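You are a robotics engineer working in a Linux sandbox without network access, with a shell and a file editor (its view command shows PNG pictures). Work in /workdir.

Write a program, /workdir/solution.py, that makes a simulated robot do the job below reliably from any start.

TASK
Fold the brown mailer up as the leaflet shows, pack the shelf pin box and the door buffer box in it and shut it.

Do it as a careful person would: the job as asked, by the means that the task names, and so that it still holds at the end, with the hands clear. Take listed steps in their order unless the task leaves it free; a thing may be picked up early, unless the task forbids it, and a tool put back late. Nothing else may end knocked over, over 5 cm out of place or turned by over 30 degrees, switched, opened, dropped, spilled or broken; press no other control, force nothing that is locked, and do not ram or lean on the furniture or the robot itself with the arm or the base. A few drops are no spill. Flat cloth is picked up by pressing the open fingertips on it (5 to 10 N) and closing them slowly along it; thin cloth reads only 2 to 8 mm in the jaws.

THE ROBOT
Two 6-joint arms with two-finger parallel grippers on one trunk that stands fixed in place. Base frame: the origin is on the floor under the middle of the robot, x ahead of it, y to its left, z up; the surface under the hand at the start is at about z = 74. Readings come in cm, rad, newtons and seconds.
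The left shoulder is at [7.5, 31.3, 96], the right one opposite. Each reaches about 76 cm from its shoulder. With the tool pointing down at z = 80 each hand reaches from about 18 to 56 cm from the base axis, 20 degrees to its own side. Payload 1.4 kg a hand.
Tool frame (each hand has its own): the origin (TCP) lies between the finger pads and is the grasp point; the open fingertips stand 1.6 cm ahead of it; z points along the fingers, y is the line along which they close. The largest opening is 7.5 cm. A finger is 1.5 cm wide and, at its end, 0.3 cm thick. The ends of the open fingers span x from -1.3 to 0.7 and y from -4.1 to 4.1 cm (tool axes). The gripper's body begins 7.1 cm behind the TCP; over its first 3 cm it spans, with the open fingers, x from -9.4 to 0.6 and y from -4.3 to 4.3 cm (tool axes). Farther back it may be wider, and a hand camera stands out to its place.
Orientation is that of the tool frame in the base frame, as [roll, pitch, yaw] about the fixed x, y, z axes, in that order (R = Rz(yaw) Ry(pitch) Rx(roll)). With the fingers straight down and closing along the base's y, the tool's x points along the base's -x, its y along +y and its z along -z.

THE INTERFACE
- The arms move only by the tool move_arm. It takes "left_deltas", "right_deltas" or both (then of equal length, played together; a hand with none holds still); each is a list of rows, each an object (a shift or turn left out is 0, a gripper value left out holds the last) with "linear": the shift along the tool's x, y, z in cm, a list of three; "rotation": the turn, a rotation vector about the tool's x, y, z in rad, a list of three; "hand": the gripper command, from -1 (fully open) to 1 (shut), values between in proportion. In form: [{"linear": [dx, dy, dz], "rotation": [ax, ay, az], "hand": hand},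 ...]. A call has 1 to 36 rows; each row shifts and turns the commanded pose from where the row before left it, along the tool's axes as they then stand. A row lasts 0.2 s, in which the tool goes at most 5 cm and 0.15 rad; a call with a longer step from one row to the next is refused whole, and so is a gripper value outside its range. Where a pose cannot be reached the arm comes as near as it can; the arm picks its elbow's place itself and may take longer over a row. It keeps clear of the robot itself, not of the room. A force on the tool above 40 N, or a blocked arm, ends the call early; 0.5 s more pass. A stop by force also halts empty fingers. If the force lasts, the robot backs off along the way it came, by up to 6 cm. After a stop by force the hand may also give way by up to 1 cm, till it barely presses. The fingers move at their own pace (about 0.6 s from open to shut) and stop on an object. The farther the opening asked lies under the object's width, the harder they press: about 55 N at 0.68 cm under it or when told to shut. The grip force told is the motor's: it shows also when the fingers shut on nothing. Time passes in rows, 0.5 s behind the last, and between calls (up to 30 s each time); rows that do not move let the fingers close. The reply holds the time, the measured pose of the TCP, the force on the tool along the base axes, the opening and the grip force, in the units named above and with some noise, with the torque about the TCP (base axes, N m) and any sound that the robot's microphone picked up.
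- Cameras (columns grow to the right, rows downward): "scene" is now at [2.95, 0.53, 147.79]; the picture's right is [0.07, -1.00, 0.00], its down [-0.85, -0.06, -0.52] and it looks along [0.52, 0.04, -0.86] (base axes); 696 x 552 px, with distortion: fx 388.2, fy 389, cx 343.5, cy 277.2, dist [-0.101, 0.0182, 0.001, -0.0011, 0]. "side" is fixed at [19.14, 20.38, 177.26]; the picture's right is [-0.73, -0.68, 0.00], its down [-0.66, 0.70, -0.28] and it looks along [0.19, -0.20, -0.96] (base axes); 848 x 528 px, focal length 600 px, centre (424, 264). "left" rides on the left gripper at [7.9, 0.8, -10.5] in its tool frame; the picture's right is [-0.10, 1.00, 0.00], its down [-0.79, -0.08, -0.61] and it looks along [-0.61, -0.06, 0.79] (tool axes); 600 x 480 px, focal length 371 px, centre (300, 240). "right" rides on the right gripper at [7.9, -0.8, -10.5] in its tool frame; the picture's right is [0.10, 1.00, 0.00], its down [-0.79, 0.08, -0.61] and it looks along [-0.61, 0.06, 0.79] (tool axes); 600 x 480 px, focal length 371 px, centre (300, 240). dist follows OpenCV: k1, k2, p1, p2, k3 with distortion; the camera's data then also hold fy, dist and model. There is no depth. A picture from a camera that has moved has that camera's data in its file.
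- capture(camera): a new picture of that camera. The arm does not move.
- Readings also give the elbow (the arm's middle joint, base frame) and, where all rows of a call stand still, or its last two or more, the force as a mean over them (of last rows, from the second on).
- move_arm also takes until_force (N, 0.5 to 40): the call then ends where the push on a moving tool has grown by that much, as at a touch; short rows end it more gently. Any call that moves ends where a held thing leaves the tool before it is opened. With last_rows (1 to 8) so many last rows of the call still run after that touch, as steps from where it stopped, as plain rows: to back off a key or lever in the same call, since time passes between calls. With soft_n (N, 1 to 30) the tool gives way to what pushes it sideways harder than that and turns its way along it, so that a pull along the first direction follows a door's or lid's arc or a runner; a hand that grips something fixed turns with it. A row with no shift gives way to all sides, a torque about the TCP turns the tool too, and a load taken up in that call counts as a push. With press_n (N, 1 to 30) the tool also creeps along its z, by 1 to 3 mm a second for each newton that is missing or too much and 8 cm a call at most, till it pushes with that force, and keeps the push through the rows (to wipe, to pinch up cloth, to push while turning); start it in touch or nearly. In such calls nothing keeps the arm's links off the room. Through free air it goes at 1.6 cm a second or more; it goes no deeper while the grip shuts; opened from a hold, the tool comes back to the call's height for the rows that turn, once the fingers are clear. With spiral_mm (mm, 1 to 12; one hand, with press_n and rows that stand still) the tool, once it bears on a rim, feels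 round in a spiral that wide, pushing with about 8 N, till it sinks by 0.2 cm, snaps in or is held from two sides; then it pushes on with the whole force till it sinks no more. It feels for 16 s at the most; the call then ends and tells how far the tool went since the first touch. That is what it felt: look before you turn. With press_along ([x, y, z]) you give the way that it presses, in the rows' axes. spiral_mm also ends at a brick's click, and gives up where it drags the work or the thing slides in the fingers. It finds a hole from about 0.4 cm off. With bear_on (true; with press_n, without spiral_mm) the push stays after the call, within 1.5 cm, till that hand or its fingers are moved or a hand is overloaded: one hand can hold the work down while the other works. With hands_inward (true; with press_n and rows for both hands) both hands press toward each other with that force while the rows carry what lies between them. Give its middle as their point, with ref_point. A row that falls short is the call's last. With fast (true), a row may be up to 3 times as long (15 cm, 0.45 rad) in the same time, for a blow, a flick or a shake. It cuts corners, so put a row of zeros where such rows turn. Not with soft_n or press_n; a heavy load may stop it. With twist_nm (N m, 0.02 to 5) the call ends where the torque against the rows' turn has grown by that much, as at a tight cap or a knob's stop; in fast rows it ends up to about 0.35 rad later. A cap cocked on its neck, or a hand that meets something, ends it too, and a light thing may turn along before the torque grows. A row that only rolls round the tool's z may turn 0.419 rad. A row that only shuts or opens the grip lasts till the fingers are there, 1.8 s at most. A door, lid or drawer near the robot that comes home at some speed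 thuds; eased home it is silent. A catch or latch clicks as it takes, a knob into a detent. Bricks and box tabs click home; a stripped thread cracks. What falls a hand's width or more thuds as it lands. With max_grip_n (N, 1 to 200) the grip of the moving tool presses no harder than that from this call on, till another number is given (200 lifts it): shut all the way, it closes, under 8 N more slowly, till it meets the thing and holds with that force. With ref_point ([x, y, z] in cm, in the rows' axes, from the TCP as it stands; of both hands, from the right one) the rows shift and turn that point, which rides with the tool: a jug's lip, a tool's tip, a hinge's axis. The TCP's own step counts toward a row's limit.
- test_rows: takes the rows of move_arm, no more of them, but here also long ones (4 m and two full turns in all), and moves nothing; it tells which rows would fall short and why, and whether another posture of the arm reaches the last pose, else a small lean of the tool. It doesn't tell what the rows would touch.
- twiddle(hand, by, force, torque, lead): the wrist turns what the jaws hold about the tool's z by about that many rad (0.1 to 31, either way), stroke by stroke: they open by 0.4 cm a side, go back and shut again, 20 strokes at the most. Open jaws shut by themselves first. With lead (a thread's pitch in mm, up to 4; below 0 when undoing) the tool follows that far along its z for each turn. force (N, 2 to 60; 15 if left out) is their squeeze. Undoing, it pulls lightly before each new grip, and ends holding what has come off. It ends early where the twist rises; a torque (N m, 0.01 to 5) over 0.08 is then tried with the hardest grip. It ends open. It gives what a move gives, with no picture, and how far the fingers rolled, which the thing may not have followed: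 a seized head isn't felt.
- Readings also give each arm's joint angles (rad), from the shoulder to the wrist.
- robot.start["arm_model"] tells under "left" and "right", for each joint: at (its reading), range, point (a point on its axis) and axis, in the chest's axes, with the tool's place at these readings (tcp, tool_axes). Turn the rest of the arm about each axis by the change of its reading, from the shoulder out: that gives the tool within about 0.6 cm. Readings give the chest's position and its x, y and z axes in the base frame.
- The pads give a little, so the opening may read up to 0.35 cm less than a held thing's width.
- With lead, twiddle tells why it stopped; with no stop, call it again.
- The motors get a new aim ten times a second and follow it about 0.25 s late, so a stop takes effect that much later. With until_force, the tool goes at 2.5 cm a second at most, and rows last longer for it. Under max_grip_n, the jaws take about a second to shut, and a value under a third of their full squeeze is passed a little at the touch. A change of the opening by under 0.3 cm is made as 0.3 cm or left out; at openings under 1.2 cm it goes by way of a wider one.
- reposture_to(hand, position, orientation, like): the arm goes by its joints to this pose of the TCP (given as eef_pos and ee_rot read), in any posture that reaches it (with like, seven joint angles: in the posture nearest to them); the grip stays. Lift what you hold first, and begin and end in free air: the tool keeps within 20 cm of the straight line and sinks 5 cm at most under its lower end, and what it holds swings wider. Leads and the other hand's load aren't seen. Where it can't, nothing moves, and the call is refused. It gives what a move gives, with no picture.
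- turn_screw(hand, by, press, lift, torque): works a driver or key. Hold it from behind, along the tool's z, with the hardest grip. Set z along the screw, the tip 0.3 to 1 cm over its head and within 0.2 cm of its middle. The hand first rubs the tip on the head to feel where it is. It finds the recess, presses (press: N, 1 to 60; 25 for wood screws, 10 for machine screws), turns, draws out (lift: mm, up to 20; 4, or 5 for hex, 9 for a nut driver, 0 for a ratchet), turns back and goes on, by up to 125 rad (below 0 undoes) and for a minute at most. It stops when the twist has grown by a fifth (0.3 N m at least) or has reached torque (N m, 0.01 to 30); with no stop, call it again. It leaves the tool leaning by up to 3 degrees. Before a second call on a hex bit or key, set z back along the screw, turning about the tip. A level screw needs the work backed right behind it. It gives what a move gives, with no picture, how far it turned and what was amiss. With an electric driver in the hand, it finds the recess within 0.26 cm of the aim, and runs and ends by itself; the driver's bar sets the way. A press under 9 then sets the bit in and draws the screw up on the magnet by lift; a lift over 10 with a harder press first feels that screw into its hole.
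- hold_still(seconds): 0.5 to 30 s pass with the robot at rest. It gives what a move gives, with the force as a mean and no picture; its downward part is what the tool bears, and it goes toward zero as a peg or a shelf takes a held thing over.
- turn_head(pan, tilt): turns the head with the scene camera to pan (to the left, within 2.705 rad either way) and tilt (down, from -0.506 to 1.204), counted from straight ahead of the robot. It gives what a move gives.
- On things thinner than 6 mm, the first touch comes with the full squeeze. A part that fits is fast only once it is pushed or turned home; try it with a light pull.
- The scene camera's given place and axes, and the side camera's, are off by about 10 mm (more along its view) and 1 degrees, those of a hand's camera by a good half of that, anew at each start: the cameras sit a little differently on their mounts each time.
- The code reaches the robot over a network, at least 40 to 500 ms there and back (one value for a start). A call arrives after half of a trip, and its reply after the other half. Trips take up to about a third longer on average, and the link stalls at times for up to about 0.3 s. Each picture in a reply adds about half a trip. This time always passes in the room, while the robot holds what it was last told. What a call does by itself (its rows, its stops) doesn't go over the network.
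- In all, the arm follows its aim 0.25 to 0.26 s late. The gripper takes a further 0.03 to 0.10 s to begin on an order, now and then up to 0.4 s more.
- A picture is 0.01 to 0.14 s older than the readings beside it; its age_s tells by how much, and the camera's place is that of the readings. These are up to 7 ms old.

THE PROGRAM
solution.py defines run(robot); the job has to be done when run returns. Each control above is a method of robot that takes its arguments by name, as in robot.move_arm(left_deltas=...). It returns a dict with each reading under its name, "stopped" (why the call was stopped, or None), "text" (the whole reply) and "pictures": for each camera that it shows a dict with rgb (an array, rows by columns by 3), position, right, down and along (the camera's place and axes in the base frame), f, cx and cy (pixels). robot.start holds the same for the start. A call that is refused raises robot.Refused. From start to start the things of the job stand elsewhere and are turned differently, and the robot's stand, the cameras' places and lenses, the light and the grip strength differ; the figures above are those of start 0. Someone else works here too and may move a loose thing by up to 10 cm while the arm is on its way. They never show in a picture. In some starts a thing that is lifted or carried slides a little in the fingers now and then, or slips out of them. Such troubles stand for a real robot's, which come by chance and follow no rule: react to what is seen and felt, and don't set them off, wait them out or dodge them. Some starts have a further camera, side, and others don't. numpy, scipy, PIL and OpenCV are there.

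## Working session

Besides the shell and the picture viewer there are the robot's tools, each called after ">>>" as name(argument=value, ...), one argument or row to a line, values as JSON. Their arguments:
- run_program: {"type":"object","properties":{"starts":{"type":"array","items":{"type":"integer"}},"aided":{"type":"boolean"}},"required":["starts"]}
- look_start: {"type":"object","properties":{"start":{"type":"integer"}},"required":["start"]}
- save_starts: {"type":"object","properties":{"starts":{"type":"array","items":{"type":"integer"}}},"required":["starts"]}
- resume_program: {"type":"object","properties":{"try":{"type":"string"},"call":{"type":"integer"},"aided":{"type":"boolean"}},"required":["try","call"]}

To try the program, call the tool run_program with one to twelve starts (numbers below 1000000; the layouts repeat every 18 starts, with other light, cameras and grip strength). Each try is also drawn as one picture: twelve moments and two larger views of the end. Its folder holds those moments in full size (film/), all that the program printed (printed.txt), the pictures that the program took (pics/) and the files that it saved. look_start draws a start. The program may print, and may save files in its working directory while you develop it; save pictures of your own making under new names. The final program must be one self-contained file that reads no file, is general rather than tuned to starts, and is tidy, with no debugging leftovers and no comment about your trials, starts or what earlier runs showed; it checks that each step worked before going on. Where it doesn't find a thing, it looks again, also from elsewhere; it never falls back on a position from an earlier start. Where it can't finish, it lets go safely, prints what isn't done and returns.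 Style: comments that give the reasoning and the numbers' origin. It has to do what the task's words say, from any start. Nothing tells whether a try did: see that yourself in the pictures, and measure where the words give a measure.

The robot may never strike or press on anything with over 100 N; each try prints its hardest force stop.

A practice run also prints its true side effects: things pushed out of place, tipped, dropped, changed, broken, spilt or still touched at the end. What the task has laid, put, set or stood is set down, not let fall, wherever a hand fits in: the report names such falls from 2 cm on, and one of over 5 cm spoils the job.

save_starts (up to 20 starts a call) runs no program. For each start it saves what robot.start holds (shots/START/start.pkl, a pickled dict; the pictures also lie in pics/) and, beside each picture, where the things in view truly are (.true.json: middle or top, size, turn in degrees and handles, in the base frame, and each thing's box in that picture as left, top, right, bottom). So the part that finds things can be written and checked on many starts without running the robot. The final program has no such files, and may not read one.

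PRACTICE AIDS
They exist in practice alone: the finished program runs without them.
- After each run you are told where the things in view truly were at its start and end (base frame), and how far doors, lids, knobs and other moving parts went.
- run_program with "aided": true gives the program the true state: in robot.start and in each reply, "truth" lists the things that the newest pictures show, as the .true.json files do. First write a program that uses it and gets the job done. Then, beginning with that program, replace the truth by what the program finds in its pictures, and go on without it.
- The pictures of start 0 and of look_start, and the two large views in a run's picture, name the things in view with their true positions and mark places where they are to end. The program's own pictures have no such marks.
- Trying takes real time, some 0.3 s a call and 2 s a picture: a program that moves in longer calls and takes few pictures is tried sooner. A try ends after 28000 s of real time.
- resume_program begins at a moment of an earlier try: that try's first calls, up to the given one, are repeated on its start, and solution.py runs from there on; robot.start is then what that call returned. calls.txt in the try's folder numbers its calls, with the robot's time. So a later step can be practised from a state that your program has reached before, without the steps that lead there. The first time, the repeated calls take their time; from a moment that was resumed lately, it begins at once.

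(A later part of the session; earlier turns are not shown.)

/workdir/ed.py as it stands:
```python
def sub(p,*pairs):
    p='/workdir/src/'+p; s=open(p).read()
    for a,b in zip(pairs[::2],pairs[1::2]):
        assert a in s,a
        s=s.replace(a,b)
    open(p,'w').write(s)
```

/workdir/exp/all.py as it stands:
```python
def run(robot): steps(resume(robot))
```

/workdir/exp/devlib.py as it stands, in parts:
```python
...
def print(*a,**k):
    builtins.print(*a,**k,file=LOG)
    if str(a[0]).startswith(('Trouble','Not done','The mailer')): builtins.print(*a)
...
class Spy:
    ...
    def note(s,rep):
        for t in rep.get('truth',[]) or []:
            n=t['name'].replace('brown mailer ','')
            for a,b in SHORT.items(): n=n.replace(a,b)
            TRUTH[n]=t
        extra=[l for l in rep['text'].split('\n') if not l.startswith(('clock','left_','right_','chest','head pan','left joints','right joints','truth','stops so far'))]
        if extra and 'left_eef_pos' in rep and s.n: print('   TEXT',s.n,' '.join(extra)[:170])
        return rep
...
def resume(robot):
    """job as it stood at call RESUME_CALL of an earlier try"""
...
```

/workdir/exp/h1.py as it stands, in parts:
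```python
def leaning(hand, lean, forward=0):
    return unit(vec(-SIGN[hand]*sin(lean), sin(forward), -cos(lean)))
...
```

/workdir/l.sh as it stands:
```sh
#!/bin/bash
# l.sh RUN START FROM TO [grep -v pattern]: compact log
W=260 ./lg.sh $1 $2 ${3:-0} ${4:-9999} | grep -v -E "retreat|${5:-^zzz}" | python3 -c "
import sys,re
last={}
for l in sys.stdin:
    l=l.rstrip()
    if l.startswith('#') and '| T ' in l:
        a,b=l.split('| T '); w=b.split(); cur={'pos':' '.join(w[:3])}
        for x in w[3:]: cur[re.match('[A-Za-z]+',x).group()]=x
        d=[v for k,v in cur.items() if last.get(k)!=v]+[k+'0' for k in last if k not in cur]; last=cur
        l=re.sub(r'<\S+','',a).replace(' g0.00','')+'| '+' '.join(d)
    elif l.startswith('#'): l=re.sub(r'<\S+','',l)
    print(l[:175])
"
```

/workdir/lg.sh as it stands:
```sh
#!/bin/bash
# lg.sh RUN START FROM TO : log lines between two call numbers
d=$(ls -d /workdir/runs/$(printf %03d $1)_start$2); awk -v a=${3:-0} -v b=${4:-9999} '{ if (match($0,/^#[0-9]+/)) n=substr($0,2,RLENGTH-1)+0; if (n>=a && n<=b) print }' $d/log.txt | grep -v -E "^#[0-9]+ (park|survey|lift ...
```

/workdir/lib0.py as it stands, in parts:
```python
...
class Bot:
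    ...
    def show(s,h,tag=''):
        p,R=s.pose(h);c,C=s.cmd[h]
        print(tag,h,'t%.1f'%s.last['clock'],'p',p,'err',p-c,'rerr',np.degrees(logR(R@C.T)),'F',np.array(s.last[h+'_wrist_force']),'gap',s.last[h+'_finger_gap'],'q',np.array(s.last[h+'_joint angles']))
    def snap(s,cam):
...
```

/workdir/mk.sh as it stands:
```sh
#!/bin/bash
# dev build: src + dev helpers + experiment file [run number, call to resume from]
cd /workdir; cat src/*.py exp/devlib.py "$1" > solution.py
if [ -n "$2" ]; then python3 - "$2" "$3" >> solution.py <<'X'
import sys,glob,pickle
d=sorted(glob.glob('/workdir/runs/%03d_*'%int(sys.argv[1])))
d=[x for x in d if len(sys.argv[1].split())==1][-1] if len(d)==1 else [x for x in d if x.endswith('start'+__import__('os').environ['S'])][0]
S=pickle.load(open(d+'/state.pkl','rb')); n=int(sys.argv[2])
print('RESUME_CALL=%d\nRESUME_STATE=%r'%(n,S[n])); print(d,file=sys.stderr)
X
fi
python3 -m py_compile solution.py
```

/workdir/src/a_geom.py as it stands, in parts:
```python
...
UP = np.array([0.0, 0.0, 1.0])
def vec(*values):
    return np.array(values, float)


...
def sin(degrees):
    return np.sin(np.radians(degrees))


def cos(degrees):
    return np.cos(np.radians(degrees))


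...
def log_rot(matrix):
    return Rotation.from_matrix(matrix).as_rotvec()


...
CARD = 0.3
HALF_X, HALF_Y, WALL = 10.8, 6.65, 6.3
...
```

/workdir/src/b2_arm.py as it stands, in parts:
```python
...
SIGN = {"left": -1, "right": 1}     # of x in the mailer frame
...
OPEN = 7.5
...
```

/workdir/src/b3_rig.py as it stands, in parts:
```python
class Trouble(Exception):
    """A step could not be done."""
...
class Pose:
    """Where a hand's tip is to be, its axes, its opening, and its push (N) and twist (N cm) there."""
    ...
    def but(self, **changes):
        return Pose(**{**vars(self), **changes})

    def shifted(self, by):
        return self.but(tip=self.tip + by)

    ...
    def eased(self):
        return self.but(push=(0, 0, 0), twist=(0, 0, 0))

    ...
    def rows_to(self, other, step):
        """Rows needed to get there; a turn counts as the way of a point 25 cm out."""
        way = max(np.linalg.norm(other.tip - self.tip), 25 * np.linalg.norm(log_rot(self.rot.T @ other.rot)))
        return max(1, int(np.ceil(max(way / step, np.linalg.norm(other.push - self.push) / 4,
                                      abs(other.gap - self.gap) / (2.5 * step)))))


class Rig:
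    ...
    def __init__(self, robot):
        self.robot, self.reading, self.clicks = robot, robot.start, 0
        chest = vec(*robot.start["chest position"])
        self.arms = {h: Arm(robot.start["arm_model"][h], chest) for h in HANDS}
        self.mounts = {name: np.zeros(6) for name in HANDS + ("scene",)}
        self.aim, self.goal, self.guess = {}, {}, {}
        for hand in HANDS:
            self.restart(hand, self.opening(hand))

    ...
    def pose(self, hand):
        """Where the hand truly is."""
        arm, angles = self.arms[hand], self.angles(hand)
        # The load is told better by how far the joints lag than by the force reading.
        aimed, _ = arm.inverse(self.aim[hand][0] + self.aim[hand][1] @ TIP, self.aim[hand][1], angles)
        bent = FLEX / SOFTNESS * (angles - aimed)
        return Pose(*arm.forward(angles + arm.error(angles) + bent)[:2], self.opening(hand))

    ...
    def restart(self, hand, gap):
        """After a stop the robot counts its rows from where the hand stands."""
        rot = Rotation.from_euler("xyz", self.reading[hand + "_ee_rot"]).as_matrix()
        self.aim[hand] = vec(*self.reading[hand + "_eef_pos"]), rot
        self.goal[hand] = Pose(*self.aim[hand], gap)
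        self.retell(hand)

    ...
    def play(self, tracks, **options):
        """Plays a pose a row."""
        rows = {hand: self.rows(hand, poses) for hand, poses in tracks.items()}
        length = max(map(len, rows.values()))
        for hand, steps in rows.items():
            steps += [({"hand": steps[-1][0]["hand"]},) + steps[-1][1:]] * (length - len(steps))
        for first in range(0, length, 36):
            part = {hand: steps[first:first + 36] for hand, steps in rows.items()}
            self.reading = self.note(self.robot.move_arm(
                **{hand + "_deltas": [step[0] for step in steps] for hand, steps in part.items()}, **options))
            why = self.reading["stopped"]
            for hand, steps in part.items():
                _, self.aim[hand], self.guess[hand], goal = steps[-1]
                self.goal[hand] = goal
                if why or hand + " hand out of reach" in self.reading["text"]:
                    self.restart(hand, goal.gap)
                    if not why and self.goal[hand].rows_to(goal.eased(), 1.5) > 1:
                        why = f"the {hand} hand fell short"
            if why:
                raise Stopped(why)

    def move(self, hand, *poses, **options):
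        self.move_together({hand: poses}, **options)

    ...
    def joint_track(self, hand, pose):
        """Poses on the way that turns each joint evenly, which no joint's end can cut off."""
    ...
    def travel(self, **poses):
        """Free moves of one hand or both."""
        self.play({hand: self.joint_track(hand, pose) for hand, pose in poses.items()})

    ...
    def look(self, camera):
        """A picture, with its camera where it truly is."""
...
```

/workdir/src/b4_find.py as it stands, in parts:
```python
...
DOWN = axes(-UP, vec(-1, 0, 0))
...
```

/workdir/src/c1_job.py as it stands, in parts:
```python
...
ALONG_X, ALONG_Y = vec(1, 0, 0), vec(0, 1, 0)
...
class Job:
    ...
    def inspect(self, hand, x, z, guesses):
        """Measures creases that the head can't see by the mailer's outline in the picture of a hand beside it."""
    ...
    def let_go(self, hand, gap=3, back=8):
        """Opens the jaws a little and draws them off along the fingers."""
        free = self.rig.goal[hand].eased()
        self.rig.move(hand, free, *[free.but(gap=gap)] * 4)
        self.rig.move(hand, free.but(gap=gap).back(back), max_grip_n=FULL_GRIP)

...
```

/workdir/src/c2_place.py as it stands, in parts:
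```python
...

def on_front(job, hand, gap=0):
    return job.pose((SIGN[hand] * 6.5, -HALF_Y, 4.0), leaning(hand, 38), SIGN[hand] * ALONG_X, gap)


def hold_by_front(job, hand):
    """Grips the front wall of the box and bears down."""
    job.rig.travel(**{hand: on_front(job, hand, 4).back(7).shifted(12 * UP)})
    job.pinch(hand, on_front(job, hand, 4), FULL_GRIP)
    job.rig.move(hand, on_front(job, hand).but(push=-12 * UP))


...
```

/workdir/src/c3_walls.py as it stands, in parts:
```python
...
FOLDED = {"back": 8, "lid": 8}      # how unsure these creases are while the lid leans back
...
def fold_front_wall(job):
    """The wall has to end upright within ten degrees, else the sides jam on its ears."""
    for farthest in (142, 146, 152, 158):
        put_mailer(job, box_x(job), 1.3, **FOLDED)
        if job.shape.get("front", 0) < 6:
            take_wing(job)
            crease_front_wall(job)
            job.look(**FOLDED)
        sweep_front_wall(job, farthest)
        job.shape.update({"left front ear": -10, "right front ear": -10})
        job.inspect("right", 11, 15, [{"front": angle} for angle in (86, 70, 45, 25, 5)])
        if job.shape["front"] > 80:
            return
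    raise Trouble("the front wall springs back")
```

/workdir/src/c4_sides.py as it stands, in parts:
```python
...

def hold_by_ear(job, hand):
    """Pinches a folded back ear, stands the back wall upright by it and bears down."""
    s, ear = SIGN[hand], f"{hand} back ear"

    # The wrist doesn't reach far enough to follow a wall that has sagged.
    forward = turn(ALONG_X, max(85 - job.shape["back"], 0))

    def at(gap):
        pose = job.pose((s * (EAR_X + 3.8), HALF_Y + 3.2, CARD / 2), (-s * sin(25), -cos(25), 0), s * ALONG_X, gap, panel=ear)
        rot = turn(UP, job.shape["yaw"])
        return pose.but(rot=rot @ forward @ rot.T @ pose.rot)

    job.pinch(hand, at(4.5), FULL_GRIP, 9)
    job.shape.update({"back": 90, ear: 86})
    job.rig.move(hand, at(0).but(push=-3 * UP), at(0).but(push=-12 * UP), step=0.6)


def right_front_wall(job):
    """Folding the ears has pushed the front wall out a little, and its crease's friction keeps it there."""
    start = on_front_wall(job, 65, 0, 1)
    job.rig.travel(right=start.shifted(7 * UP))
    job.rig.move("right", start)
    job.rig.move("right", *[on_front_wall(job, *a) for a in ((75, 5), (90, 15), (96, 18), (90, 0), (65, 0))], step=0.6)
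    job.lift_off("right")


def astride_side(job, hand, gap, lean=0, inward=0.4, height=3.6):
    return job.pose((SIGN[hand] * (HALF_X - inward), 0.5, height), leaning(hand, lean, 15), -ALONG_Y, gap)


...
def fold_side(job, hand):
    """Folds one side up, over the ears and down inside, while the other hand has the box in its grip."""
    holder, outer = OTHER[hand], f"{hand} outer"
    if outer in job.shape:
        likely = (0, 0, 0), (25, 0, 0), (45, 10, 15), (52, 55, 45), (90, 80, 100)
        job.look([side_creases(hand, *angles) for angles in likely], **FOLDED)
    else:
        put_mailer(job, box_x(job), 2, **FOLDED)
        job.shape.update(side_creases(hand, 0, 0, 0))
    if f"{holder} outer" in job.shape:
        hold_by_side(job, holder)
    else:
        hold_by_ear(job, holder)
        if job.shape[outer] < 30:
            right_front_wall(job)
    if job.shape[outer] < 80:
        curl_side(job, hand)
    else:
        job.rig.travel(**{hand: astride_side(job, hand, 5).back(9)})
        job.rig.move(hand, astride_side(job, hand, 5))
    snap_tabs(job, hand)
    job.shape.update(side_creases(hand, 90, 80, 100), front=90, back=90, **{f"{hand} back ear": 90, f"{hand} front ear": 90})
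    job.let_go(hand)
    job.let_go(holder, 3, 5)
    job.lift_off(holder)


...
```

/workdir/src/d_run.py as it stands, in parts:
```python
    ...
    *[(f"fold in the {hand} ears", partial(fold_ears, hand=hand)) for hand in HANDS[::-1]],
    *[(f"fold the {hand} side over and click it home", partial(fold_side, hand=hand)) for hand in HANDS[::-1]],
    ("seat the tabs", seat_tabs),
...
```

```bash
cd /workdir && ./lg.sh 68 26 | grep -E "STEP|END|INSP" | cut -c1-130; ./l.sh 68 26 178 270 | grep -v -E "wait|STEP" | cut -c1-165 | head -70; grep -h TEXT runs/06[0-8]*/log.txt | sed -E 's/TEXT [0-9]+//; s/[0-9.]+/N/g' | sort | uniq -c
```

```text
STEP find the blank #1 t1 T 41.6 3.2 -67 s[49.6, 35.2, 74.9]164 d[36.0, -30.4, 74.9]176
STEP move the two small boxes out of the way #27 t55 T 41.6 3.2 -67 s[49.6, 35.2, 74.9]164 d[36.0, -30.4, 74.9]176
STEP fold up the back wall #50 t95 T 41.6 3.2 -67 s[34.9, 41.4, 74.9]165 d[37.7, -39.8, 74.9]173
STEP fold up the front wall #111 t288 T 41.6 1.6 -91 f14 b72 l-41 W0,19 s[34.9, 41.4, 74.9]165 d[37.7, -39.8, 74.9]173
  INSPECT front 86.2(85.4)
STEP fold in the right ears #130 t368 T 41.6 1.6 -91 f85 b72 l-41 E-8,-1,-8,-1 W0,19 s[34.9, 41.4, 74.9]165 d[37.7, -39.8, 74.9]17
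  INSPECT front 75.7(74.7) right back ear 84.6(83.1) right front ear 85.5(89.5)
STEP fold in the left ears #154 t447 T 41.6 1.6 -91 f75 b62 l-41 E-8,-1,90,83 W0,19 s[34.9, 41.4, 74.9]165 d[37.7, -39.8, 74.9]173
  INSPECT front 71.4(72.5) left back ear 85.5(84.5) left front ear 85.6(90.8)
STEP fold the right side over and click it home #178 t527 T 41.6 1.6 -91 f72 b60 l-41 E91,84,89,83 W0,19 s[34.9, 41.4, 74.9]165 d[
STEP fold the right side over and click it home #206 t609 T 40.7 1.6 -89 f84 b75 l-42 E87,84,89,83 R51,21,67 W0,19 s[34.9, 41.4, 7
STEP fold the right side over and click it home #257 t751 T 36.9 -14.1 -85 f84 b84 l-42 E87,82,79,83 R41,27,56 W0,19 tilt36 s[34.9
END ['fold the right side over and click it home', 'fold the left side over and click it home', 'seat the tabs', 'pack the shelf p
  LOOK 41.8 0.6 -92 f71 b60 l-40 E86,85,85,85 W0,18 | T 41.6 1.6 -91 f72 b60 l-41 E91,84,89,83 W0,19
#181 pinch l -11.4,1.6,13.1 e-0.3,-0.3,-0.2 F-2,-2,1 g4.51 | 
#182 pinch l -11.0,4.6,4.7 e-0.2,-0.4,-0.1 F-1,-4,1 g4.51 | 
#183 shut l -10.9,5.2,4.8 e-0.1,0.2,0.0 F-1,-2,0 g0.22 | 41.6 1.8 -92 E91,87,89,83
#184 hold_by_ear l -10.5,2.7,3.2 e0.2,-0.1,-0.1 F-0,0,18 g0.22 | 41.3 1.7 -92 f73 b89
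#185 right_front_wall r 4.2,-11.2,11.2 e0.2,-0.2,-0.0 F-1,1,2 | 41.3 1.6 -92
#186 right_front_wall r 4.2,-11.2,4.3 e0.2,-0.2,0.1 F2,-1,3 | 
#187 right_front_wall r 4.1,-10.2,4.3 e0.1,-0.2,0.1 F2,-3,1 | 42.0 2.0 -88 b88 E89,86,89,83
#189 raise_side l -11.3,2.9,3.1 e-0.1,0.0,-0.2 F1,0,2 g0.22 | 41.6 1.8 -90 L6,-0,0 tilt6
#190 raise_side r 26.3,-0.1,7.6 e0.1,-0.6,-0.1 F-1,-4,1 | 
#191 raise_side r 22.6,-0.1,0.6 e-0.1,-0.6,-0.2 F1,3,-3 | 
#192 raise_side l -10.8,2.9,3.2 e-0.1,0.0,-0.1 F-3,-3,14 g0.22 r 21.6,0.0,2.4 e-0.3,-0.5,0.2 F3,3,-2 | E90,86,89,83 R14,8,7 L0 tilt0
#193 raise_side r 14.2,0.1,10.6 e-0.1,-0.4,-0.0 F3,-3,0 g5.49 | E90,86,89,89 R83,8,7
#194 curl_side r 9.1,-0.4,4.8 e-0.3,-0.9,1.7 F4,-5,33 g3.53 | E90,86,91,90 R90,10,105
#195 snap_tabs r 9.4,-0.2,5.1 e-0.6,-0.7,1.5 F3,-2,30 g2.69 | E90,86,90,90 R90,10,111
#196 snap_tabs r 9.8,-0.2,5.1 e-0.6,-0.7,1.5 F5,-4,28 g1.88 | R90,20,112
   TEXT 197 right hand out of reach, approached as far as the arm can: row 1 (row 1: the arm can't take that pose from this posture; short by 0.0 cm and 0.052 rad)
#197 snap_tabs r 9.7,0.2,5.6 e0.0,-0.0,-0.0 F-0,-0,1 g2.63 | E90,86,89,89 R88,27,100
Trouble while trying to fold the right side over and click it home: the right hand fell short
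  LOOK 41.1 0.4 -90 f71 b78 l-43 E86,86,85,85 R52,55,45 W0,18 | T 40.7 1.6 -89 f84 b75 l-42 E87,84,89,83 R51,21,67 W0,19
#208 pinch l -11.3,-0.1,12.1 e-0.3,-0.6,-0.4 F-2,-3,0 g4.51 | 
#209 pinch l -11.0,3.1,4.0 e-0.2,-0.5,-0.0 F-2,-5,2 g4.51 | 
#210 shut l -11.0,3.3,4.0 e-0.3,-0.3,-0.1 F2,2,3 g0.22 | E87,87,89,83
#211 hold_by_ear l -10.7,2.8,3.2 e0.0,-0.1,-0.2 F-2,-4,17 g0.22 | 40.8 1.6 -89 b87 E87,87,89,84
#212 curl_side r 19.4,0.3,9.9 e1.0,-0.2,-2.6 F-1,-2,2 g7.50 | R50,21,67
#213 curl_side r 19.5,0.5,3.0 e1.1,0.0,-2.5 F-1,-3,2 g7.50 | 
#216 curl_side r 9.7,0.3,0.7 e0.3,-0.2,-2.4 F0,-3,2 g2.94 | 40.7 1.7 -90 f85 E87,88,90,90 R90,38,122
#217 snap_tabs r 11.0,0.5,0.7 e1.0,0.0,-2.9 F-7,5,0 g0.84 | 40.8 1.3 -90 b88 E87,87,90,90 R90,57,122
#218 snap_tabs r 11.9,0.3,1.1 e1.5,-0.2,-2.5 F3,-1,2 g0.84 | 40.9 0.1 -89 E87,84,90,90 R90,61,118
#219 snap_tabs r 11.4,0.3,1.1 e1.0,-0.2,-2.5 F0,-1,1 g2.63 | b87 R89,51,113
#220 snap_tabs r 11.4,0.3,0.3 e1.0,-0.2,-2.7 F-1,0,1 g2.63 | R89,50,113
#221 snap_tabs r 11.8,0.2,0.2 e1.4,-0.3,-2.8 F-3,0,-0 g1.18 | 40.9 0.3 -90 b88 E87,85,90,90 R90,56,122
#222 snap_tabs r 11.6,0.2,0.3 e1.2,-0.3,-2.7 F-0,4,1 g0.90 | 40.9 0.5 -89 E87,86,90,90 R90,60,119
#223 snap_tabs r 11.6,0.2,0.3 e1.2,-0.3,-2.7 F-0,3,1 g0.87 | 
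#224 snap_tabs r 11.5,0.0,-0.4 e1.1,-0.5,-2.6 F4,1,26 g0.90 | 40.9 0.7 -89 E87,85,90,90 R90,61,119
#225 snap_tabs r 11.2,0.2,0.8 e0.8,-0.3,-2.8 F-3,5,-3 g2.58 | 41.0 0.6 -89 R90,51,115
#226 snap_tabs r 11.1,0.2,0.2 e0.7,-0.3,-2.8 F-3,4,-2 g2.58 | 41.1 0.6 -89 E87,84,90,90 R90,50,115
#227 snap_tabs r 11.3,-0.1,0.0 e0.9,-0.6,-3.0 F-5,3,1 g1.46 | 41.0 0.6 -89 E87,85,90,90 R90,53,122
#228 snap_tabs r 11.4,0.2,0.2 e1.0,-0.3,-2.8 F-1,4,0 g0.90 | 41.1 0.7 -89 R90,61,119
#229 snap_tabs r 11.4,0.2,0.1 e1.0,-0.3,-2.9 F-1,2,0 g0.92 | 
#230 snap_tabs r 11.3,0.3,-0.3 e0.9,-0.2,-2.5 F2,-2,27 g0.95 | 41.1 0.8 -89 E87,84,90,90
#231 snap_tabs r 11.1,0.2,0.7 e0.7,-0.3,-2.9 F-3,4,-2 g2.58 | 41.2 0.7 -88 R90,51,115
#232 snap_tabs r 11.0,0.3,0.2 e0.6,-0.2,-2.8 F-3,5,-1 g2.58 | 41.3 0.7 -88
#233 snap_tabs r 11.6,-0.1,0.0 e1.2,-0.6,-3.0 F-5,1,1 g1.09 | 41.2 0.7 -89 R90,57,122
#234 snap_tabs r 11.2,0.1,0.1 e0.8,-0.4,-2.9 F-1,4,0 g0.90 | 41.3 0.9 -88 E87,85,90,90 R90,61,119
#235 snap_tabs r 11.2,0.1,0.1 e0.8,-0.4,-2.9 F-1,4,0 g0.90 | 
#236 snap_tabs r 11.3,-0.2,-0.4 e0.9,-0.7,-2.6 F2,-0,29 g0.92 | b89 R90,62,118
#237 snap_tabs r 10.9,0.1,0.7 e0.5,-0.4,-2.9 F-4,4,-3 g2.58 | 41.4 0.9 -88 f86 E87,84,90,90 R90,51,114
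#238 snap_tabs r 10.9,0.2,0.2 e0.5,-0.3,-2.8 F-3,4,-2 g2.58 | 41.4 0.8 -88 R90,51,115
#239 snap_tabs r 11.0,0.1,0.2 e0.6,-0.4,-2.8 F-4,-1,1 g1.76 | R90,53,119
#240 snap_tabs r 11.0,0.2,0.2 e0.6,-0.3,-2.8 F1,-1,1 g0.90 | 41.5 1.1 -88 E87,85,90,90 R90,61,119
#241 snap_tabs r 11.1,0.2,0.2 e0.7,-0.3,-2.8 F-0,-0,1 g0.95 | 
#242 snap_tabs r 11.2,0.0,-0.5 e0.8,-0.5,-2.7 F0,-1,26 g0.95 | 
#243 snap_tabs r 11.1,0.0,0.5 e0.7,-0.5,-3.1 F-3,4,-3 g2.58 | 41.6 1.1 -88 E87,84,90,90 R90,53,116
#244 snap_tabs r 10.8,0.1,0.1 e0.4,-0.4,-2.9 F-2,1,1 g2.58 | 41.6 1.1 -87 R90,52,115
#245 snap_tabs r 11.2,0.1,0.1 e0.8,-0.4,-2.9 F-6,1,0 g1.43 | 41.5 0.9 -87 R90,54,121
#246 snap_tabs r 11.1,-0.1,0.1 e0.7,-0.6,-2.9 F-2,4,-0 g0.92 | 41.5 1.1 -88 E87,85,90,90 R90,60,119
#247 snap_tabs r 11.2,-0.1,-0.0 e0.8,-0.6,-3.0 F-1,3,1 g0.95 | 
#248 snap_tabs r 11.2,-0.2,-0.5 e0.8,-0.7,-2.7 F1,-2,28 g0.95 | R90,61,119
#249 snap_tabs r 11.0,-0.0,0.5 e0.6,-0.5,-3.1 F-4,4,-3 g2.58 | 41.6 1.0 -87 E87,84,90,90 R90,53,116
Trouble while trying to fold the right side over and click it home: the right side's tabs didn't click home
   TEXT 254 stopped in row 2 (right hand): the force on the tool passed its limit at 51 N (the readings are from after the stop); the commanded pose is now the measu
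Trouble while trying to fold the right side over and click it home: the mailer's outline is not as expected
END ['fold the right side over and click it home', 'fold the left side over and click it home', 'seat the tabs', 'pack the shelf pin box', 'pack the door buffer box'
     22     heard: click, click
      5     heard: crack
      1     right hand out of reach, approached as far as the arm can: row N (row N: the arm can't take that pose from this posture; short by N cm and N rad)
      1     stopped in row N (right hand): the force on the tool passed its limit at N N (the readings are from after the stop); the commanded pose is now the measured one
      3     the left forearm leant on something, up to N N
      1     the right forearm leant on something, up to N N
```

```bash
cd /workdir && grep -h -E "out of reach|stopped in" runs/*/log.txt runs/*/printed.txt 2>/dev/null | cut -c1-420 | awk '{k=$0; gsub(/[0-9.]+/,"N",k); if(!(k in s)){s[k]=1; print}}' | head -30; sed -n 195,199p runs/068_start26/calls.txt; ./lg.sh 68 26 249 270 | cut -c1-200 | head -20
```

```text
   TEXT ["right hand out of reach, approached as far as the arm can: row 5 (row 5: the arm would meet the robot's body; short by 0.7 cm and 0.0 rad)"]
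   TEXT ['right hand out of reach, approached as far as the arm can: row 4 (row 4: the arm would meet the other arm; short by 0.5 cm and 0.0 rad)']
   TEXT ['stops so far: 1, the hardest at 40 N', 'stopped in row 8 (right hand): the force on the tool passed its limit at 40 N (the readings are from after the stop); the commanded pose is now the measured one']
STOPPED stopped in row 8 (right hand): the force on the tool passed its limit at 40 N (the readings are from after the stop); the commanded pose is now the measured one
   TEXT ['right hand out of reach, approached as far as the arm can: row 1 (row 1: joint 4 at its end (1 is at the shoulder); short by 1.0 cm and 0.0 rad)']
   TEXT ["right hand out of reach, approached as far as the arm can: row 5 (row 5: the arm can't take that pose from this posture; short by 1.0 cm and 0.0 rad)"]
   TEXT ['stopped in row 1 (left hand): the force on the tool passed its limit at 56 N (the readings are from after the stop); the commanded pose is now the measured one']
   TEXT 32 ['stopped in row 3 (left hand): the force on the tool passed its limit at 41 N (the readings are from after the stop); the commanded pose is now the measured one']
   TEXT 65 ['stopped in row 3 (right hand): the force on the tool passed its limit at 41 N (the readings are from after the stop); the commanded pose is now the measured one']
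   TEXT 54 ['left hand out of reach, approached as far as the arm can: row 15 (row 15: joint 4 at its end (1 is at the shoulder); short by 0.4 cm and 0.017 rad)']
   TEXT 70 ["right hand out of reach, approached as far as the arm can: row 16 (row 16: the arm would meet the robot's body; short by 1.4 cm and 0.035 rad)"]
   TEXT 57 left hand out of reach, approached as far as the arm can: row 3 (row 3: the arm would meet the other arm; short by 2.1 cm and 0.0 rad) right hand out of reach, approached
   TEXT 58 left hand out of reach, approached as far as the arm can: row 6 (row 6: the arm would meet the other arm; short by 2.0 cm and 0.0 rad)
   TEXT 203 stopped in row 17 (left hand): the held thing left the tool; the commanded pose is now the measured one
Trouble while trying to fold the sides over and click them home: stopped in row 17 (left hand): the held thing left the tool; the commanded pose is now the measured one
   TEXT 197 right hand out of reach, approached as far as the arm can: row 1 (row 1: the arm can't take that pose from this posture; short by 0.0 cm and 0.052 rad)
   TEXT 254 stopped in row 2 (right hand): the force on the tool passed its limit at 51 N (the readings are from after the stop); the commanded pose is now the measured one
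195 583.6 s move_arm
196 588.4 s move_arm
197 590.7 s move_arm
198 592.9 s move_arm
199 594.2 s move_arm
#249 snap_tabs<fold_side r 11.0,-0.0,0.5 e0.6,-0.5,-3.1 F-4,4,-3 g2.58 | T 41.6 1.0 -87 f86 b89 l-42 E87,84,90,90 R90,53,116 W0,19
Trouble while trying to fold the right side over and click it home: the right side's tabs didn't click home
#250 let_go<retreat l -10.8,3.1,2.9 e-0.2,0.0,-0.2 F2,1,1 g2.66 | T 41.7 0.6 -85 f86 b89 l-42 E87,82,90,90 R89,51,113 W0,19
#251 let_go<retreat l -10.9,0.0,7.7 e-0.0,0.1,-0.3 F1,3,-1 g2.66 | T 41.7 0.6 -85 f86 b85 l-42 E87,82,90,90 R89,51,113 W0,19
#252 retreat l -10.9,-0.1,12.8 e-0.1,0.0,-0.3 F-0,0,-2 g2.66 | T 41.7 0.6 -85 f86 b85 l-42 E87,82,90,90 R89,51,113 W0,19
#253 retreat l -45.9,-18.9,24.8 e-0.3,0.0,-0.2 F1,-0,-1 g7.50 | T 41.7 0.6 -85 f86 b85 l-42 E87,82,90,90 R89,51,113 W0,19
   TEXT 254 stopped in row 2 (right hand): the force on the tool passed its limit at 51 N (the readings are from after the stop); the commanded pose is now the measu
#254 let_go<retreat r 11.7,0.1,0.1 e-0.0,-0.0,-0.0 F1,-1,6 g4.06 | T 41.7 0.2 -85 f86 b85 l-42 E87,82,90,90 R89,51,113 W0,19
#255 retreat r 11.7,0.1,4.9 e-0.1,-0.0,-0.2 F1,0,-2 g5.07 | T 40.9 -1.8 -86 f86 b84 l-42 E87,82,89,89 R86,42,93 W0,19 tilt18
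#256 retreat r 46.1,-19.6,25.3 e-0.2,-0.3,0.3 F1,2,0 g7.48 | T 36.9 -14.1 -85 f84 b84 l-42 E87,82,79,83 R41,27,56 W0,19 tilt36
#257 wait 0.5 | T 36.9 -14.1 -85 f84 b84 l-42 E87,82,79,83 R41,27,56 W0,19 tilt36
STEP fold the right side over and click it home #257 t751 T 36.9 -14.1 -85 f84 b84 l-42 E87,82,79,83 R41,27,56 W0,19 tilt36 s[34.9, 41.4, 74.9]165 d[37.7, -39.8, 74.
Trouble while trying to fold the right side over and click it home: the mailer's outline is not as expected
#266 wait 0.5 | T 36.9 -14.1 -85 f84 b84 l-42 E87,82,79,83 R41,27,56 W0,19 tilt36
END ['fold the right side over and click it home', 'fold the left side over and click it home', 'seat the tabs', 'pack the shelf pin box', 'pack the door buffer box'
```

```bash
cd /workdir && cat > exp/k.py <<'E'
def run(robot):
    job=resume(robot); rig=job.rig; h='right'; R=rig.robot
    def show(tag):
        r=rig.reading; rot=Rotation.from_euler('xyz',r[h+'_ee_rot']).as_matrix()
        print('SHOW',tag,'meas',r[h+'_eef_pos'],'meas-aim',vec(*r[h+'_eef_pos'])-rig.aim[h][0],np.degrees(log_rot(rot@rig.aim[h][1].T)))
    def repost():
        rig.reading=R.reposture_to(hand=h,position=rig.aim[h][0].tolist(),orientation=Rotation.from_matrix(rig.aim[h][1]).as_euler('xyz').tolist(),like=rig.reading[h+'_joint angles'])
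        print(rig.reading['text'][-300:])
    def wiggle():
        g=rig.goal[h]
        for d in (3,-3):
            rig.move(h,g.shifted(vec(d,d,d)),g); show('wiggle %d'%d)
    show('start'); repost(); show('reposted'); wiggle()
    # out of reach in free air: straight toward the deck
    g=Pose((32,-30,86),DOWN,OPEN); rig.travel(right=g); show('before'); wiggle()
    base=rig.aim[h]; rot=base[1]
    rig.reading=R.move_arm(right_deltas=[{'linear':(rot.T@vec(-3,0,-1.5)).tolist()}]*5); print(rig.reading['text'][-400:],rig.reading['stopped'],rig.reading['clock']); show('after short')
    rig.reading=R.move_arm(right_deltas=[{'linear':(rot.T@vec(3,0,1.5)).tolist()}]*5); print(rig.reading['clock']); show('back 5')
    # beyond the arm's length
    repost(); g=Pose((55,-30,86),DOWN,OPEN); rig.travel(right=g); show('before'); rot=rig.aim[h][1]
    rig.reading=R.move_arm(right_deltas=[{'linear':(rot.T@vec(4,0,0)).tolist()}]*6); print(rig.reading['text'][-400:],rig.reading['stopped'],rig.reading['clock']); show('after short')
    rig.reading=R.move_arm(right_deltas=[{'linear':(rot.T@vec(-4,0,0)).tolist()}]*5); print(rig.reading['text'][-400:],rig.reading['clock']); show('back 5')
E
S=26 ./mk.sh exp/k.py 68 206
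```

```text
/workdir/runs/068_start26
```

>>> resume_program(
  try="068_start26",
  call=206,
  aided=true,
)

```text
start 26: the program crashed; ended at 625 s after 9 calls; force stops 0; side effects: none; picture: runs/069_start26/film.png
truly, at the start (base frame, cm): brown mailer middle [41.6, 3.2, 74.1], turned -67.0 degrees; shelf pin box middle [49.6, 35.2, 74.9], turned 164.0 degrees; brown mailer inside top [41.9, 3.3, 74.3], turned -67.0 degrees; door buffer box middle [36.0, -30.4, 74.9], turned 176.0 degrees; brown mailer right front ear middle [37.9, -13.0, 74.1], turned to -0.0 degrees (shut 90.0, open 0.0); brown mailer front wall middle [32.6, -0.7, 74.1], turned to 0.0 degrees (shut 90.0, open 0.0); brown mailer right outer wall middle [47.0, -9.7, 74.1], turned to 0.0 degrees (shut 90.0, open 0.0); brown mailer right wall top middle [48.4, -13.0, 74.1], turned to 0.0 degrees (shut 90.0, open 0.0); brown mailer right inner wall middle [49.7, -16.1, 74.1], turned to 0.0 degrees (shut 90.0, open 0.0); brown mailer left front ear middle [27.4, 11.8, 74.1], turned to -0.0 degrees (shut 90.0, open 0.0); brown mailer right back ear middle [55.7, -5.5, 74.1], turned to 0.0 degrees (shut 90.0, open 0.0); brown mailer back wall middle [50.6, 7.0, 74.1], turned to -0.0 degrees (shut 90.0, open 0.0); brown mailer left outer wall middle [36.1, 16.0, 74.1], turned to 0.0 degrees (shut 90.0, open 0.0); brown mailer left wall top middle [34.8, 19.3, 74.1], turned to 0.0 degrees (shut 90.0, open 0.0); brown mailer left inner wall middle [33.4, 22.4, 74.1], turned to 0.0 degrees (shut 90.0, open 0.0); brown mailer left back ear middle [45.2, 19.3, 74.1], turned to 0.0 degrees (shut 90.0, open 0.0)
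truly, at the end (base frame, cm): brown mailer middle [40.7, 1.6, 74.1], turned -89.0 degrees; shelf pin box middle [34.9, 41.4, 74.9], turned 165.0 degrees; brown mailer inside top [41.1, 1.6, 74.3], turned -89.0 degrees; door buffer box middle [37.7, -39.8, 74.9], turned 173.0 degrees; brown mailer right wall top middle [41.0, -13.3, 79.4], turned to 21.4 degrees (shut 90.0, open 0.0); brown mailer right inner wall middle [40.9, -11.0, 81.7], turned to 66.9 degrees (shut 90.0, open 0.0); brown mailer right outer wall middle [40.9, -11.2, 76.6], turned to 51.3 degrees (shut 90.0, open 0.0); brown mailer right front ear middle [36.9, -9.0, 77.5], turned to 89.2 degrees (shut 90.0, open 0.0); brown mailer right back ear middle [45.5, -9.2, 77.8], turned to 83.1 degrees (shut 90.0, open 0.0); brown mailer right lid wing middle [54.3, -10.1, 84.5], turned to 19.1 degrees (shut 90.0, open 0.0); brown mailer front wall middle [33.7, 1.5, 77.3], turned to 84.0 degrees (shut 90.0, open 0.0); brown mailer back wall middle [48.2, 1.7, 77.2], turned to 74.9 degrees (shut 90.0, open 0.0); brown mailer lid middle [54.4, 1.9, 83.8], turned to -41.6 degrees (shut 90.0, open 0.0); brown mailer left inner wall middle [40.3, 22.5, 74.2], turned to 0.0 degrees (shut 90.0, open 0.0); brown mailer left front ear middle [36.5, 12.2, 77.5], turned to 87.2 degrees (shut 90.0, open 0.0); brown mailer left wall top middle [40.4, 19.1, 74.2], turned to -0.1 degrees (shut 90.0, open 0.0)
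truly, parts that move: brown mailer right front ear turns from 90 (shut) to 0 (open) degrees: -0 at the start, -19.2 to 150.1 on the way, 89.2 at the end; brown mailer front wall turns from 90 (shut) to 0 (open) degrees: 0 at the start, 0 to 143.2 on the way, 84 at the end; brown mailer right outer wall turns from 90 (shut) to 0 (open) degrees: 0 at the start, 0 to 90.4 on the way, 51.3 at the end; brown mailer right wall top turns from 90 (shut) to 0 (open) degrees: 0 at the start, -0.1 to 32.8 on the way, 21.4 at the end; brown mailer right inner wall turns from 90 (shut) to 0 (open) degrees: 0 at the start, 0 to 112.5 on the way, 66.9 at the end; brown mailer left front ear turns from 90 (shut) to 0 (open) degrees: -0 at the start, -19.2 to 152.3 on the way, 87.2 at the end; brown mailer right back ear turns from 90 (shut) to 0 (open) degrees: 0 at the start, -12.1 to 139.9 on the way, 83.1 at the end; brown mailer back wall turns from 90 (shut) to 0 (open) degrees: -0 at the start, -0 to 140.7 on the way, 74.9 at the end
Traceback (most recent call last):
  File "solution.py", line 1825, in run
    repost(); g=Pose((55,-30,86),DOWN,OPEN); rig.travel(right=g); show('before'); rot=rig.aim[h][1]
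                                             ~~~~~~~~~~^^^^^^^^^
  File "solution.py", line 476, in travel
    self.play({hand: self.joint_track(hand, pose) for hand, pose in poses.items()})
                     ~~~~~~~~~~~~~~~~^^^^^^^^^^^^
  File "solution.py", line 470, in joint_track
    raise Trouble(f"the {hand} hand can't reach {np.round(pose.tip, 1)}")
<run_path>.Trouble: the right hand can't reach [ 55. -30.  86.]
```

```bash
cd /workdir && grep -v -E "^#|^(left|right)_|^chest|^head" runs/069_start26/log.txt | cut -c1-330
```

```text
SHOW start meas [22.87, -46.03, 98.76] meas-aim [ 0.14 -0.75 -1.76] [-0.61  0.1  -0.1 ]
1, -0.01, 0.04]
SHOW reposted meas [22.7, -45.38, 100.46] meas-aim [-0.03 -0.1  -0.06] [-0.32  0.33  0.2 ]
SHOW wiggle 3 meas [22.58, -45.33, 100.44] meas-aim [-0.15 -0.05 -0.08] [-0.15  0.5  -0.31]
SHOW wiggle -3 meas [22.61, -45.36, 100.56] meas-aim [-0.12 -0.08  0.04] [-0.04 -0.02  0.09]
SHOW before meas [32.25, -28.87, 87.86] meas-aim [0.03 0.08 0.17] [-0.   -0.02  0.43]
SHOW wiggle 3 meas [32.16, -28.85, 87.67] meas-aim [-0.06  0.1  -0.02] [ 0.12  0.26 -0.37]
SHOW wiggle -3 meas [32.26, -28.95, 87.73] meas-aim [ 0.04 -0.    0.04] [ 0.11 -0.25  0.21]
   TEXT 213 right hand out of reach, approached as far as the arm can: row 4 (row 4: the arm would meet the robot's body; short by 3.1 cm and 0.0 rad)
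0.0, 2.496, 0.667, 1.525, 0.017]
right hand out of reach, approached as far as the arm can: row 4 (row 4: the arm would meet the robot's body; short by 3.1 cm and 0.0 rad)
right joints allow a turn about the tool's z of: [1.92, -1.92]
SHOW after short meas [23.1, -29.04, 83.03] meas-aim [-9.12 -0.09 -4.66] [0.11 0.15 0.21]
623.5
SHOW back 5 meas [38.07, -29.18, 90.73] meas-aim [ 5.85 -0.23  3.04] [ 0.11 -0.14 -0.37]
.01, 0.07, 0.01]
```

```bash
cd /workdir && python3 - <<'E'
from ed import sub
sub('b3_rig.py','''        self.aim, self.goal, self.guess = {}, {}, {}
''','''        self.aim, self.goal, self.guess, self.adrift = {}, {}, {}, set()
''','''                if why or hand + " hand out of reach" in self.reading["text"]:
                    self.restart(hand, goal.gap)
                    if not why and self.goal[hand].rows_to(goal.eased(), 1.5) > 1:
                        why = f"the {hand} hand fell short"
''','''                if why or "out of reach" in self.reading["text"]:
                    aimed = Pose(*self.aim[hand])
                    self.restart(hand, goal.gap)
                    self.adrift.add(hand)
                    if not why and Pose(*self.aim[hand]).rows_to(aimed, 1.5) > 1:
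                        why = f"the {hand} hand fell short"
''','''        self.play({hand: self.joint_track(hand, pose) for hand, pose in poses.items()})
''','''        self.play({hand: self.joint_track(hand, pose) for hand, pose in poses.items()})
        # A call that was cut short leaves the robot's aim uncertain, till a move to an absolute pose sets it.
        for hand in self.adrift & set(poses):
            self.adrift.remove(hand)
            place, rot = self.aim[hand]
            with suppress(self.robot.Refused):
                self.reading = self.robot.reposture_to(hand=hand, position=place.tolist(), like=self.reading[hand + "_joint angles"],
                                                       orientation=Rotation.from_matrix(rot).as_euler("xyz").tolist())
''')
sub('c2_place.py','''def on_front(job, hand, gap=0):
    return job.pose((SIGN[hand] * 6.5, -HALF_Y, 4.0), leaning(hand, 38), SIGN[hand] * ALONG_X, gap)
''','''def on_front(job, hand, gap=0, **creases):
    """Leaning well to its side, the hand is out of the lid's way."""
    s = SIGN[hand]
    return job.pose((s * 6.5, -HALF_Y - 3.85, CARD / 2), (-s * sin(38), cos(38), 0), s * ALONG_X, gap, panel="front", **creases)
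''')
s=open('src/c4_sides.py').read()
a=s.index('def right_front_wall'); b=s.index('def astride_side')
s=s[:a]+s[b:]
s=s.replace('''def hold_by_ear(job, hand):''','''def right_front_wall(job):
    """Folding the ears has pushed the wall out by some ten degrees, and its crease's friction keeps it there."""
    job.look(**FOLDED)
    hold_by_front(job, "right")
    job.rig.move("right", *[on_front(job, "right", front=angle).but(push=-12 * UP) for angle in (98, 98, 98, 88)], step=0.6)
    job.let_go("right", 4)
    job.inspect("right", 11, 15, [{"front": angle} for angle in (86, 72)])
    if job.shape["front"] < 81:
        raise Trouble("the front wall leans outward, and the sides would jam on its ears")


def hold_by_ear(job, hand):''')
s=s.replace('''        if job.shape[outer] < 30:
            right_front_wall(job)
''','')
open('src/c4_sides.py','w').write(s)
sub('c3_walls.py','''        if job.shape["front"] > 80:''','''        if job.shape["front"] > 83.5:''','''upright within ten degrees''','''upright within some degrees''')
sub('d_run.py','''    *[(f"fold the {hand} side''','''    ("set the front wall upright", right_front_wall),
    *[(f"fold the {hand} side''')
E
./mk.sh exp/all.py; python3 dry.py 8 v | grep -E "right_front|Trouble|dry ok" | cut -c1-200; S=26 ./mk.sh exp/all.py; echo 'def run(robot): steps(resume(robot),6,10)' > exp/k.py;  S=26 ./mk.sh exp/k.py 68 178
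```

```text
8 park:785<right_front_wall:1333 marg 6.6 lj4 | tab 24.9 lbody | plat 10.7 l | leaf 34.3 l | card 16.8 lbody/lid | fing 12.5 l/left wing | hands 47.7 
8 hold_by_front:965<right_front_wall:1334 marg 10.1 rj4 | tab 23.6 rcam | plat 11.3 r | card 17.5 rcam/front | fing 16.8 r/front | hands 49.9  | leaf 44.3 r
8 pinch:844<hold_by_front:966<right_front_wall:1334 marg 33.2 rj3 | tab 11.6 rcam | plat 9.5 r | leaf 39.1 r | card 9.6 rbody/front | fing 5.4 r/front | hands 49.7 
8 pinch:845<hold_by_front:966<right_front_wall:1334 marg 33.1 rj3 | tab 6.2 rcam | plat 9.5 r | leaf 34.9 r | card 4.2 rbody/front | fing 1.8 r/front | hands 47.7 
8 hold_by_front:967<right_front_wall:1334 marg 35.1 rj3 | tab 6.2 rcam | plat 9.5 r | leaf 36.2 r | card 4.2 rbody/front | fing 0.0 r/front | hands 47.7 
8 right_front_wall:1335 marg 36.4 rj3 | tab 6.3 rcam | plat 9.9 r | leaf 34.6 r | card 3.9 rbody/right front ear | fing 0.0 r/front | hands 47.7 
8 let_go:851<right_front_wall:1336 marg 45.9 rj3 | tab 6.7 rcam | plat 12.5 r | leaf 34.2 r | card 4.2 rbody/front | fing 0.0 r/front | hands 47.8 
8 let_go:852<right_front_wall:1336 marg 45.6 rj3 | tab 8.2 rcam | plat 12.5 r | leaf 35.2 r | card 5.7 rbody/front | fing 1.5 r/front | hands 48.8 
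8 right_front_wall:1337 marg 18.6 rj4 | tab 14.0 rcam | plat 11.8 r | leaf 34.1 r | card 11.0 rbody/front | fing 6.5 r/front | hands 44.1 
8 dry ok, about 809 s/workdir/runs/068_start26
```

>>> resume_program(
  try="068_start26",
  call=178,
  aided=true,
)

```text
start 26: the program ran to its end; ended at 742 s after 83 calls; force stops 0; side effects: none; picture: runs/070_start26/film.png
truly, at the start (base frame, cm): brown mailer middle [41.6, 3.2, 74.1], turned -67.0 degrees; shelf pin box middle [49.6, 35.2, 74.9], turned 164.0 degrees; brown mailer inside top [41.9, 3.3, 74.3], turned -67.0 degrees; door buffer box middle [36.0, -30.4, 74.9], turned 176.0 degrees; brown mailer right front ear middle [37.9, -13.0, 74.1], turned to -0.0 degrees (shut 90.0, open 0.0); brown mailer front wall middle [32.6, -0.7, 74.1], turned to 0.0 degrees (shut 90.0, open 0.0); brown mailer right outer wall middle [47.0, -9.7, 74.1], turned to 0.0 degrees (shut 90.0, open 0.0); brown mailer right wall top middle [48.4, -13.0, 74.1], turned to 0.0 degrees (shut 90.0, open 0.0); brown mailer right inner wall middle [49.7, -16.1, 74.1], turned to 0.0 degrees (shut 90.0, open 0.0); brown mailer left front ear middle [27.4, 11.8, 74.1], turned to -0.0 degrees (shut 90.0, open 0.0); brown mailer right back ear middle [55.7, -5.5, 74.1], turned to 0.0 degrees (shut 90.0, open 0.0); brown mailer back wall middle [50.6, 7.0, 74.1], turned to -0.0 degrees (shut 90.0, open 0.0); brown mailer left outer wall middle [36.1, 16.0, 74.1], turned to 0.0 degrees (shut 90.0, open 0.0); brown mailer left wall top middle [34.8, 19.3, 74.1], turned to 0.0 degrees (shut 90.0, open 0.0); brown mailer left inner wall middle [33.4, 22.4, 74.1], turned to 0.0 degrees (shut 90.0, open 0.0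); brown mailer left back ear middle [45.2, 19.3, 74.1], turned to 0.0 degrees (shut 90.0, open 0.0)
truly, at the end (base frame, cm): brown mailer middle [41.3, 2.1, 74.1], turned -92.0 degrees; shelf pin box middle [34.9, 41.4, 74.9], turned 165.0 degrees; brown mailer inside top [41.7, 2.1, 74.3], turned -92.0 degrees; door buffer box middle [37.7, -39.8, 74.9], turned 173.0 degrees; brown mailer left front ear middle [38.0, 12.8, 77.2], turned to 89.6 degrees (shut 90.0, open 0.0)
truly, parts that move: brown mailer right front ear turns from 90 (shut) to 0 (open) degrees: -0 at the start, -19.2 to 150.1 on the way, 89.6 at the end; brown mailer front wall turns from 90 (shut) to 0 (open) degrees: 0 at the start, 0 to 143.2 on the way, 89.3 at the end; brown mailer right outer wall turns from 90 (shut) to 0 (open) degrees: 0 at the start, 0 to 90.4 on the way, 89.6 at the end; brown mailer right wall top turns from 90 (shut) to 0 (open) degrees: 0 at the start, -0.1 to 99.4 on the way, 90.1 at the end; brown mailer right inner wall turns from 90 (shut) to 0 (open) degrees: 0 at the start, 0 to 103.8 on the way, 89.3 at the end; brown mailer left front ear turns from 90 (shut) to 0 (open) degrees: -0 at the start, -19.2 to 152.3 on the way, 89.6 at the end; brown mailer right back ear turns from 90 (shut) to 0 (open) degrees: 0 at the start, -12.1 to 139.9 on the way, 89.6 at the end; brown mailer back wall turns from 90 (shut) to 0 (open) degrees: -0 at the start, -0 to 140.7 on the way, 89 at the end
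```

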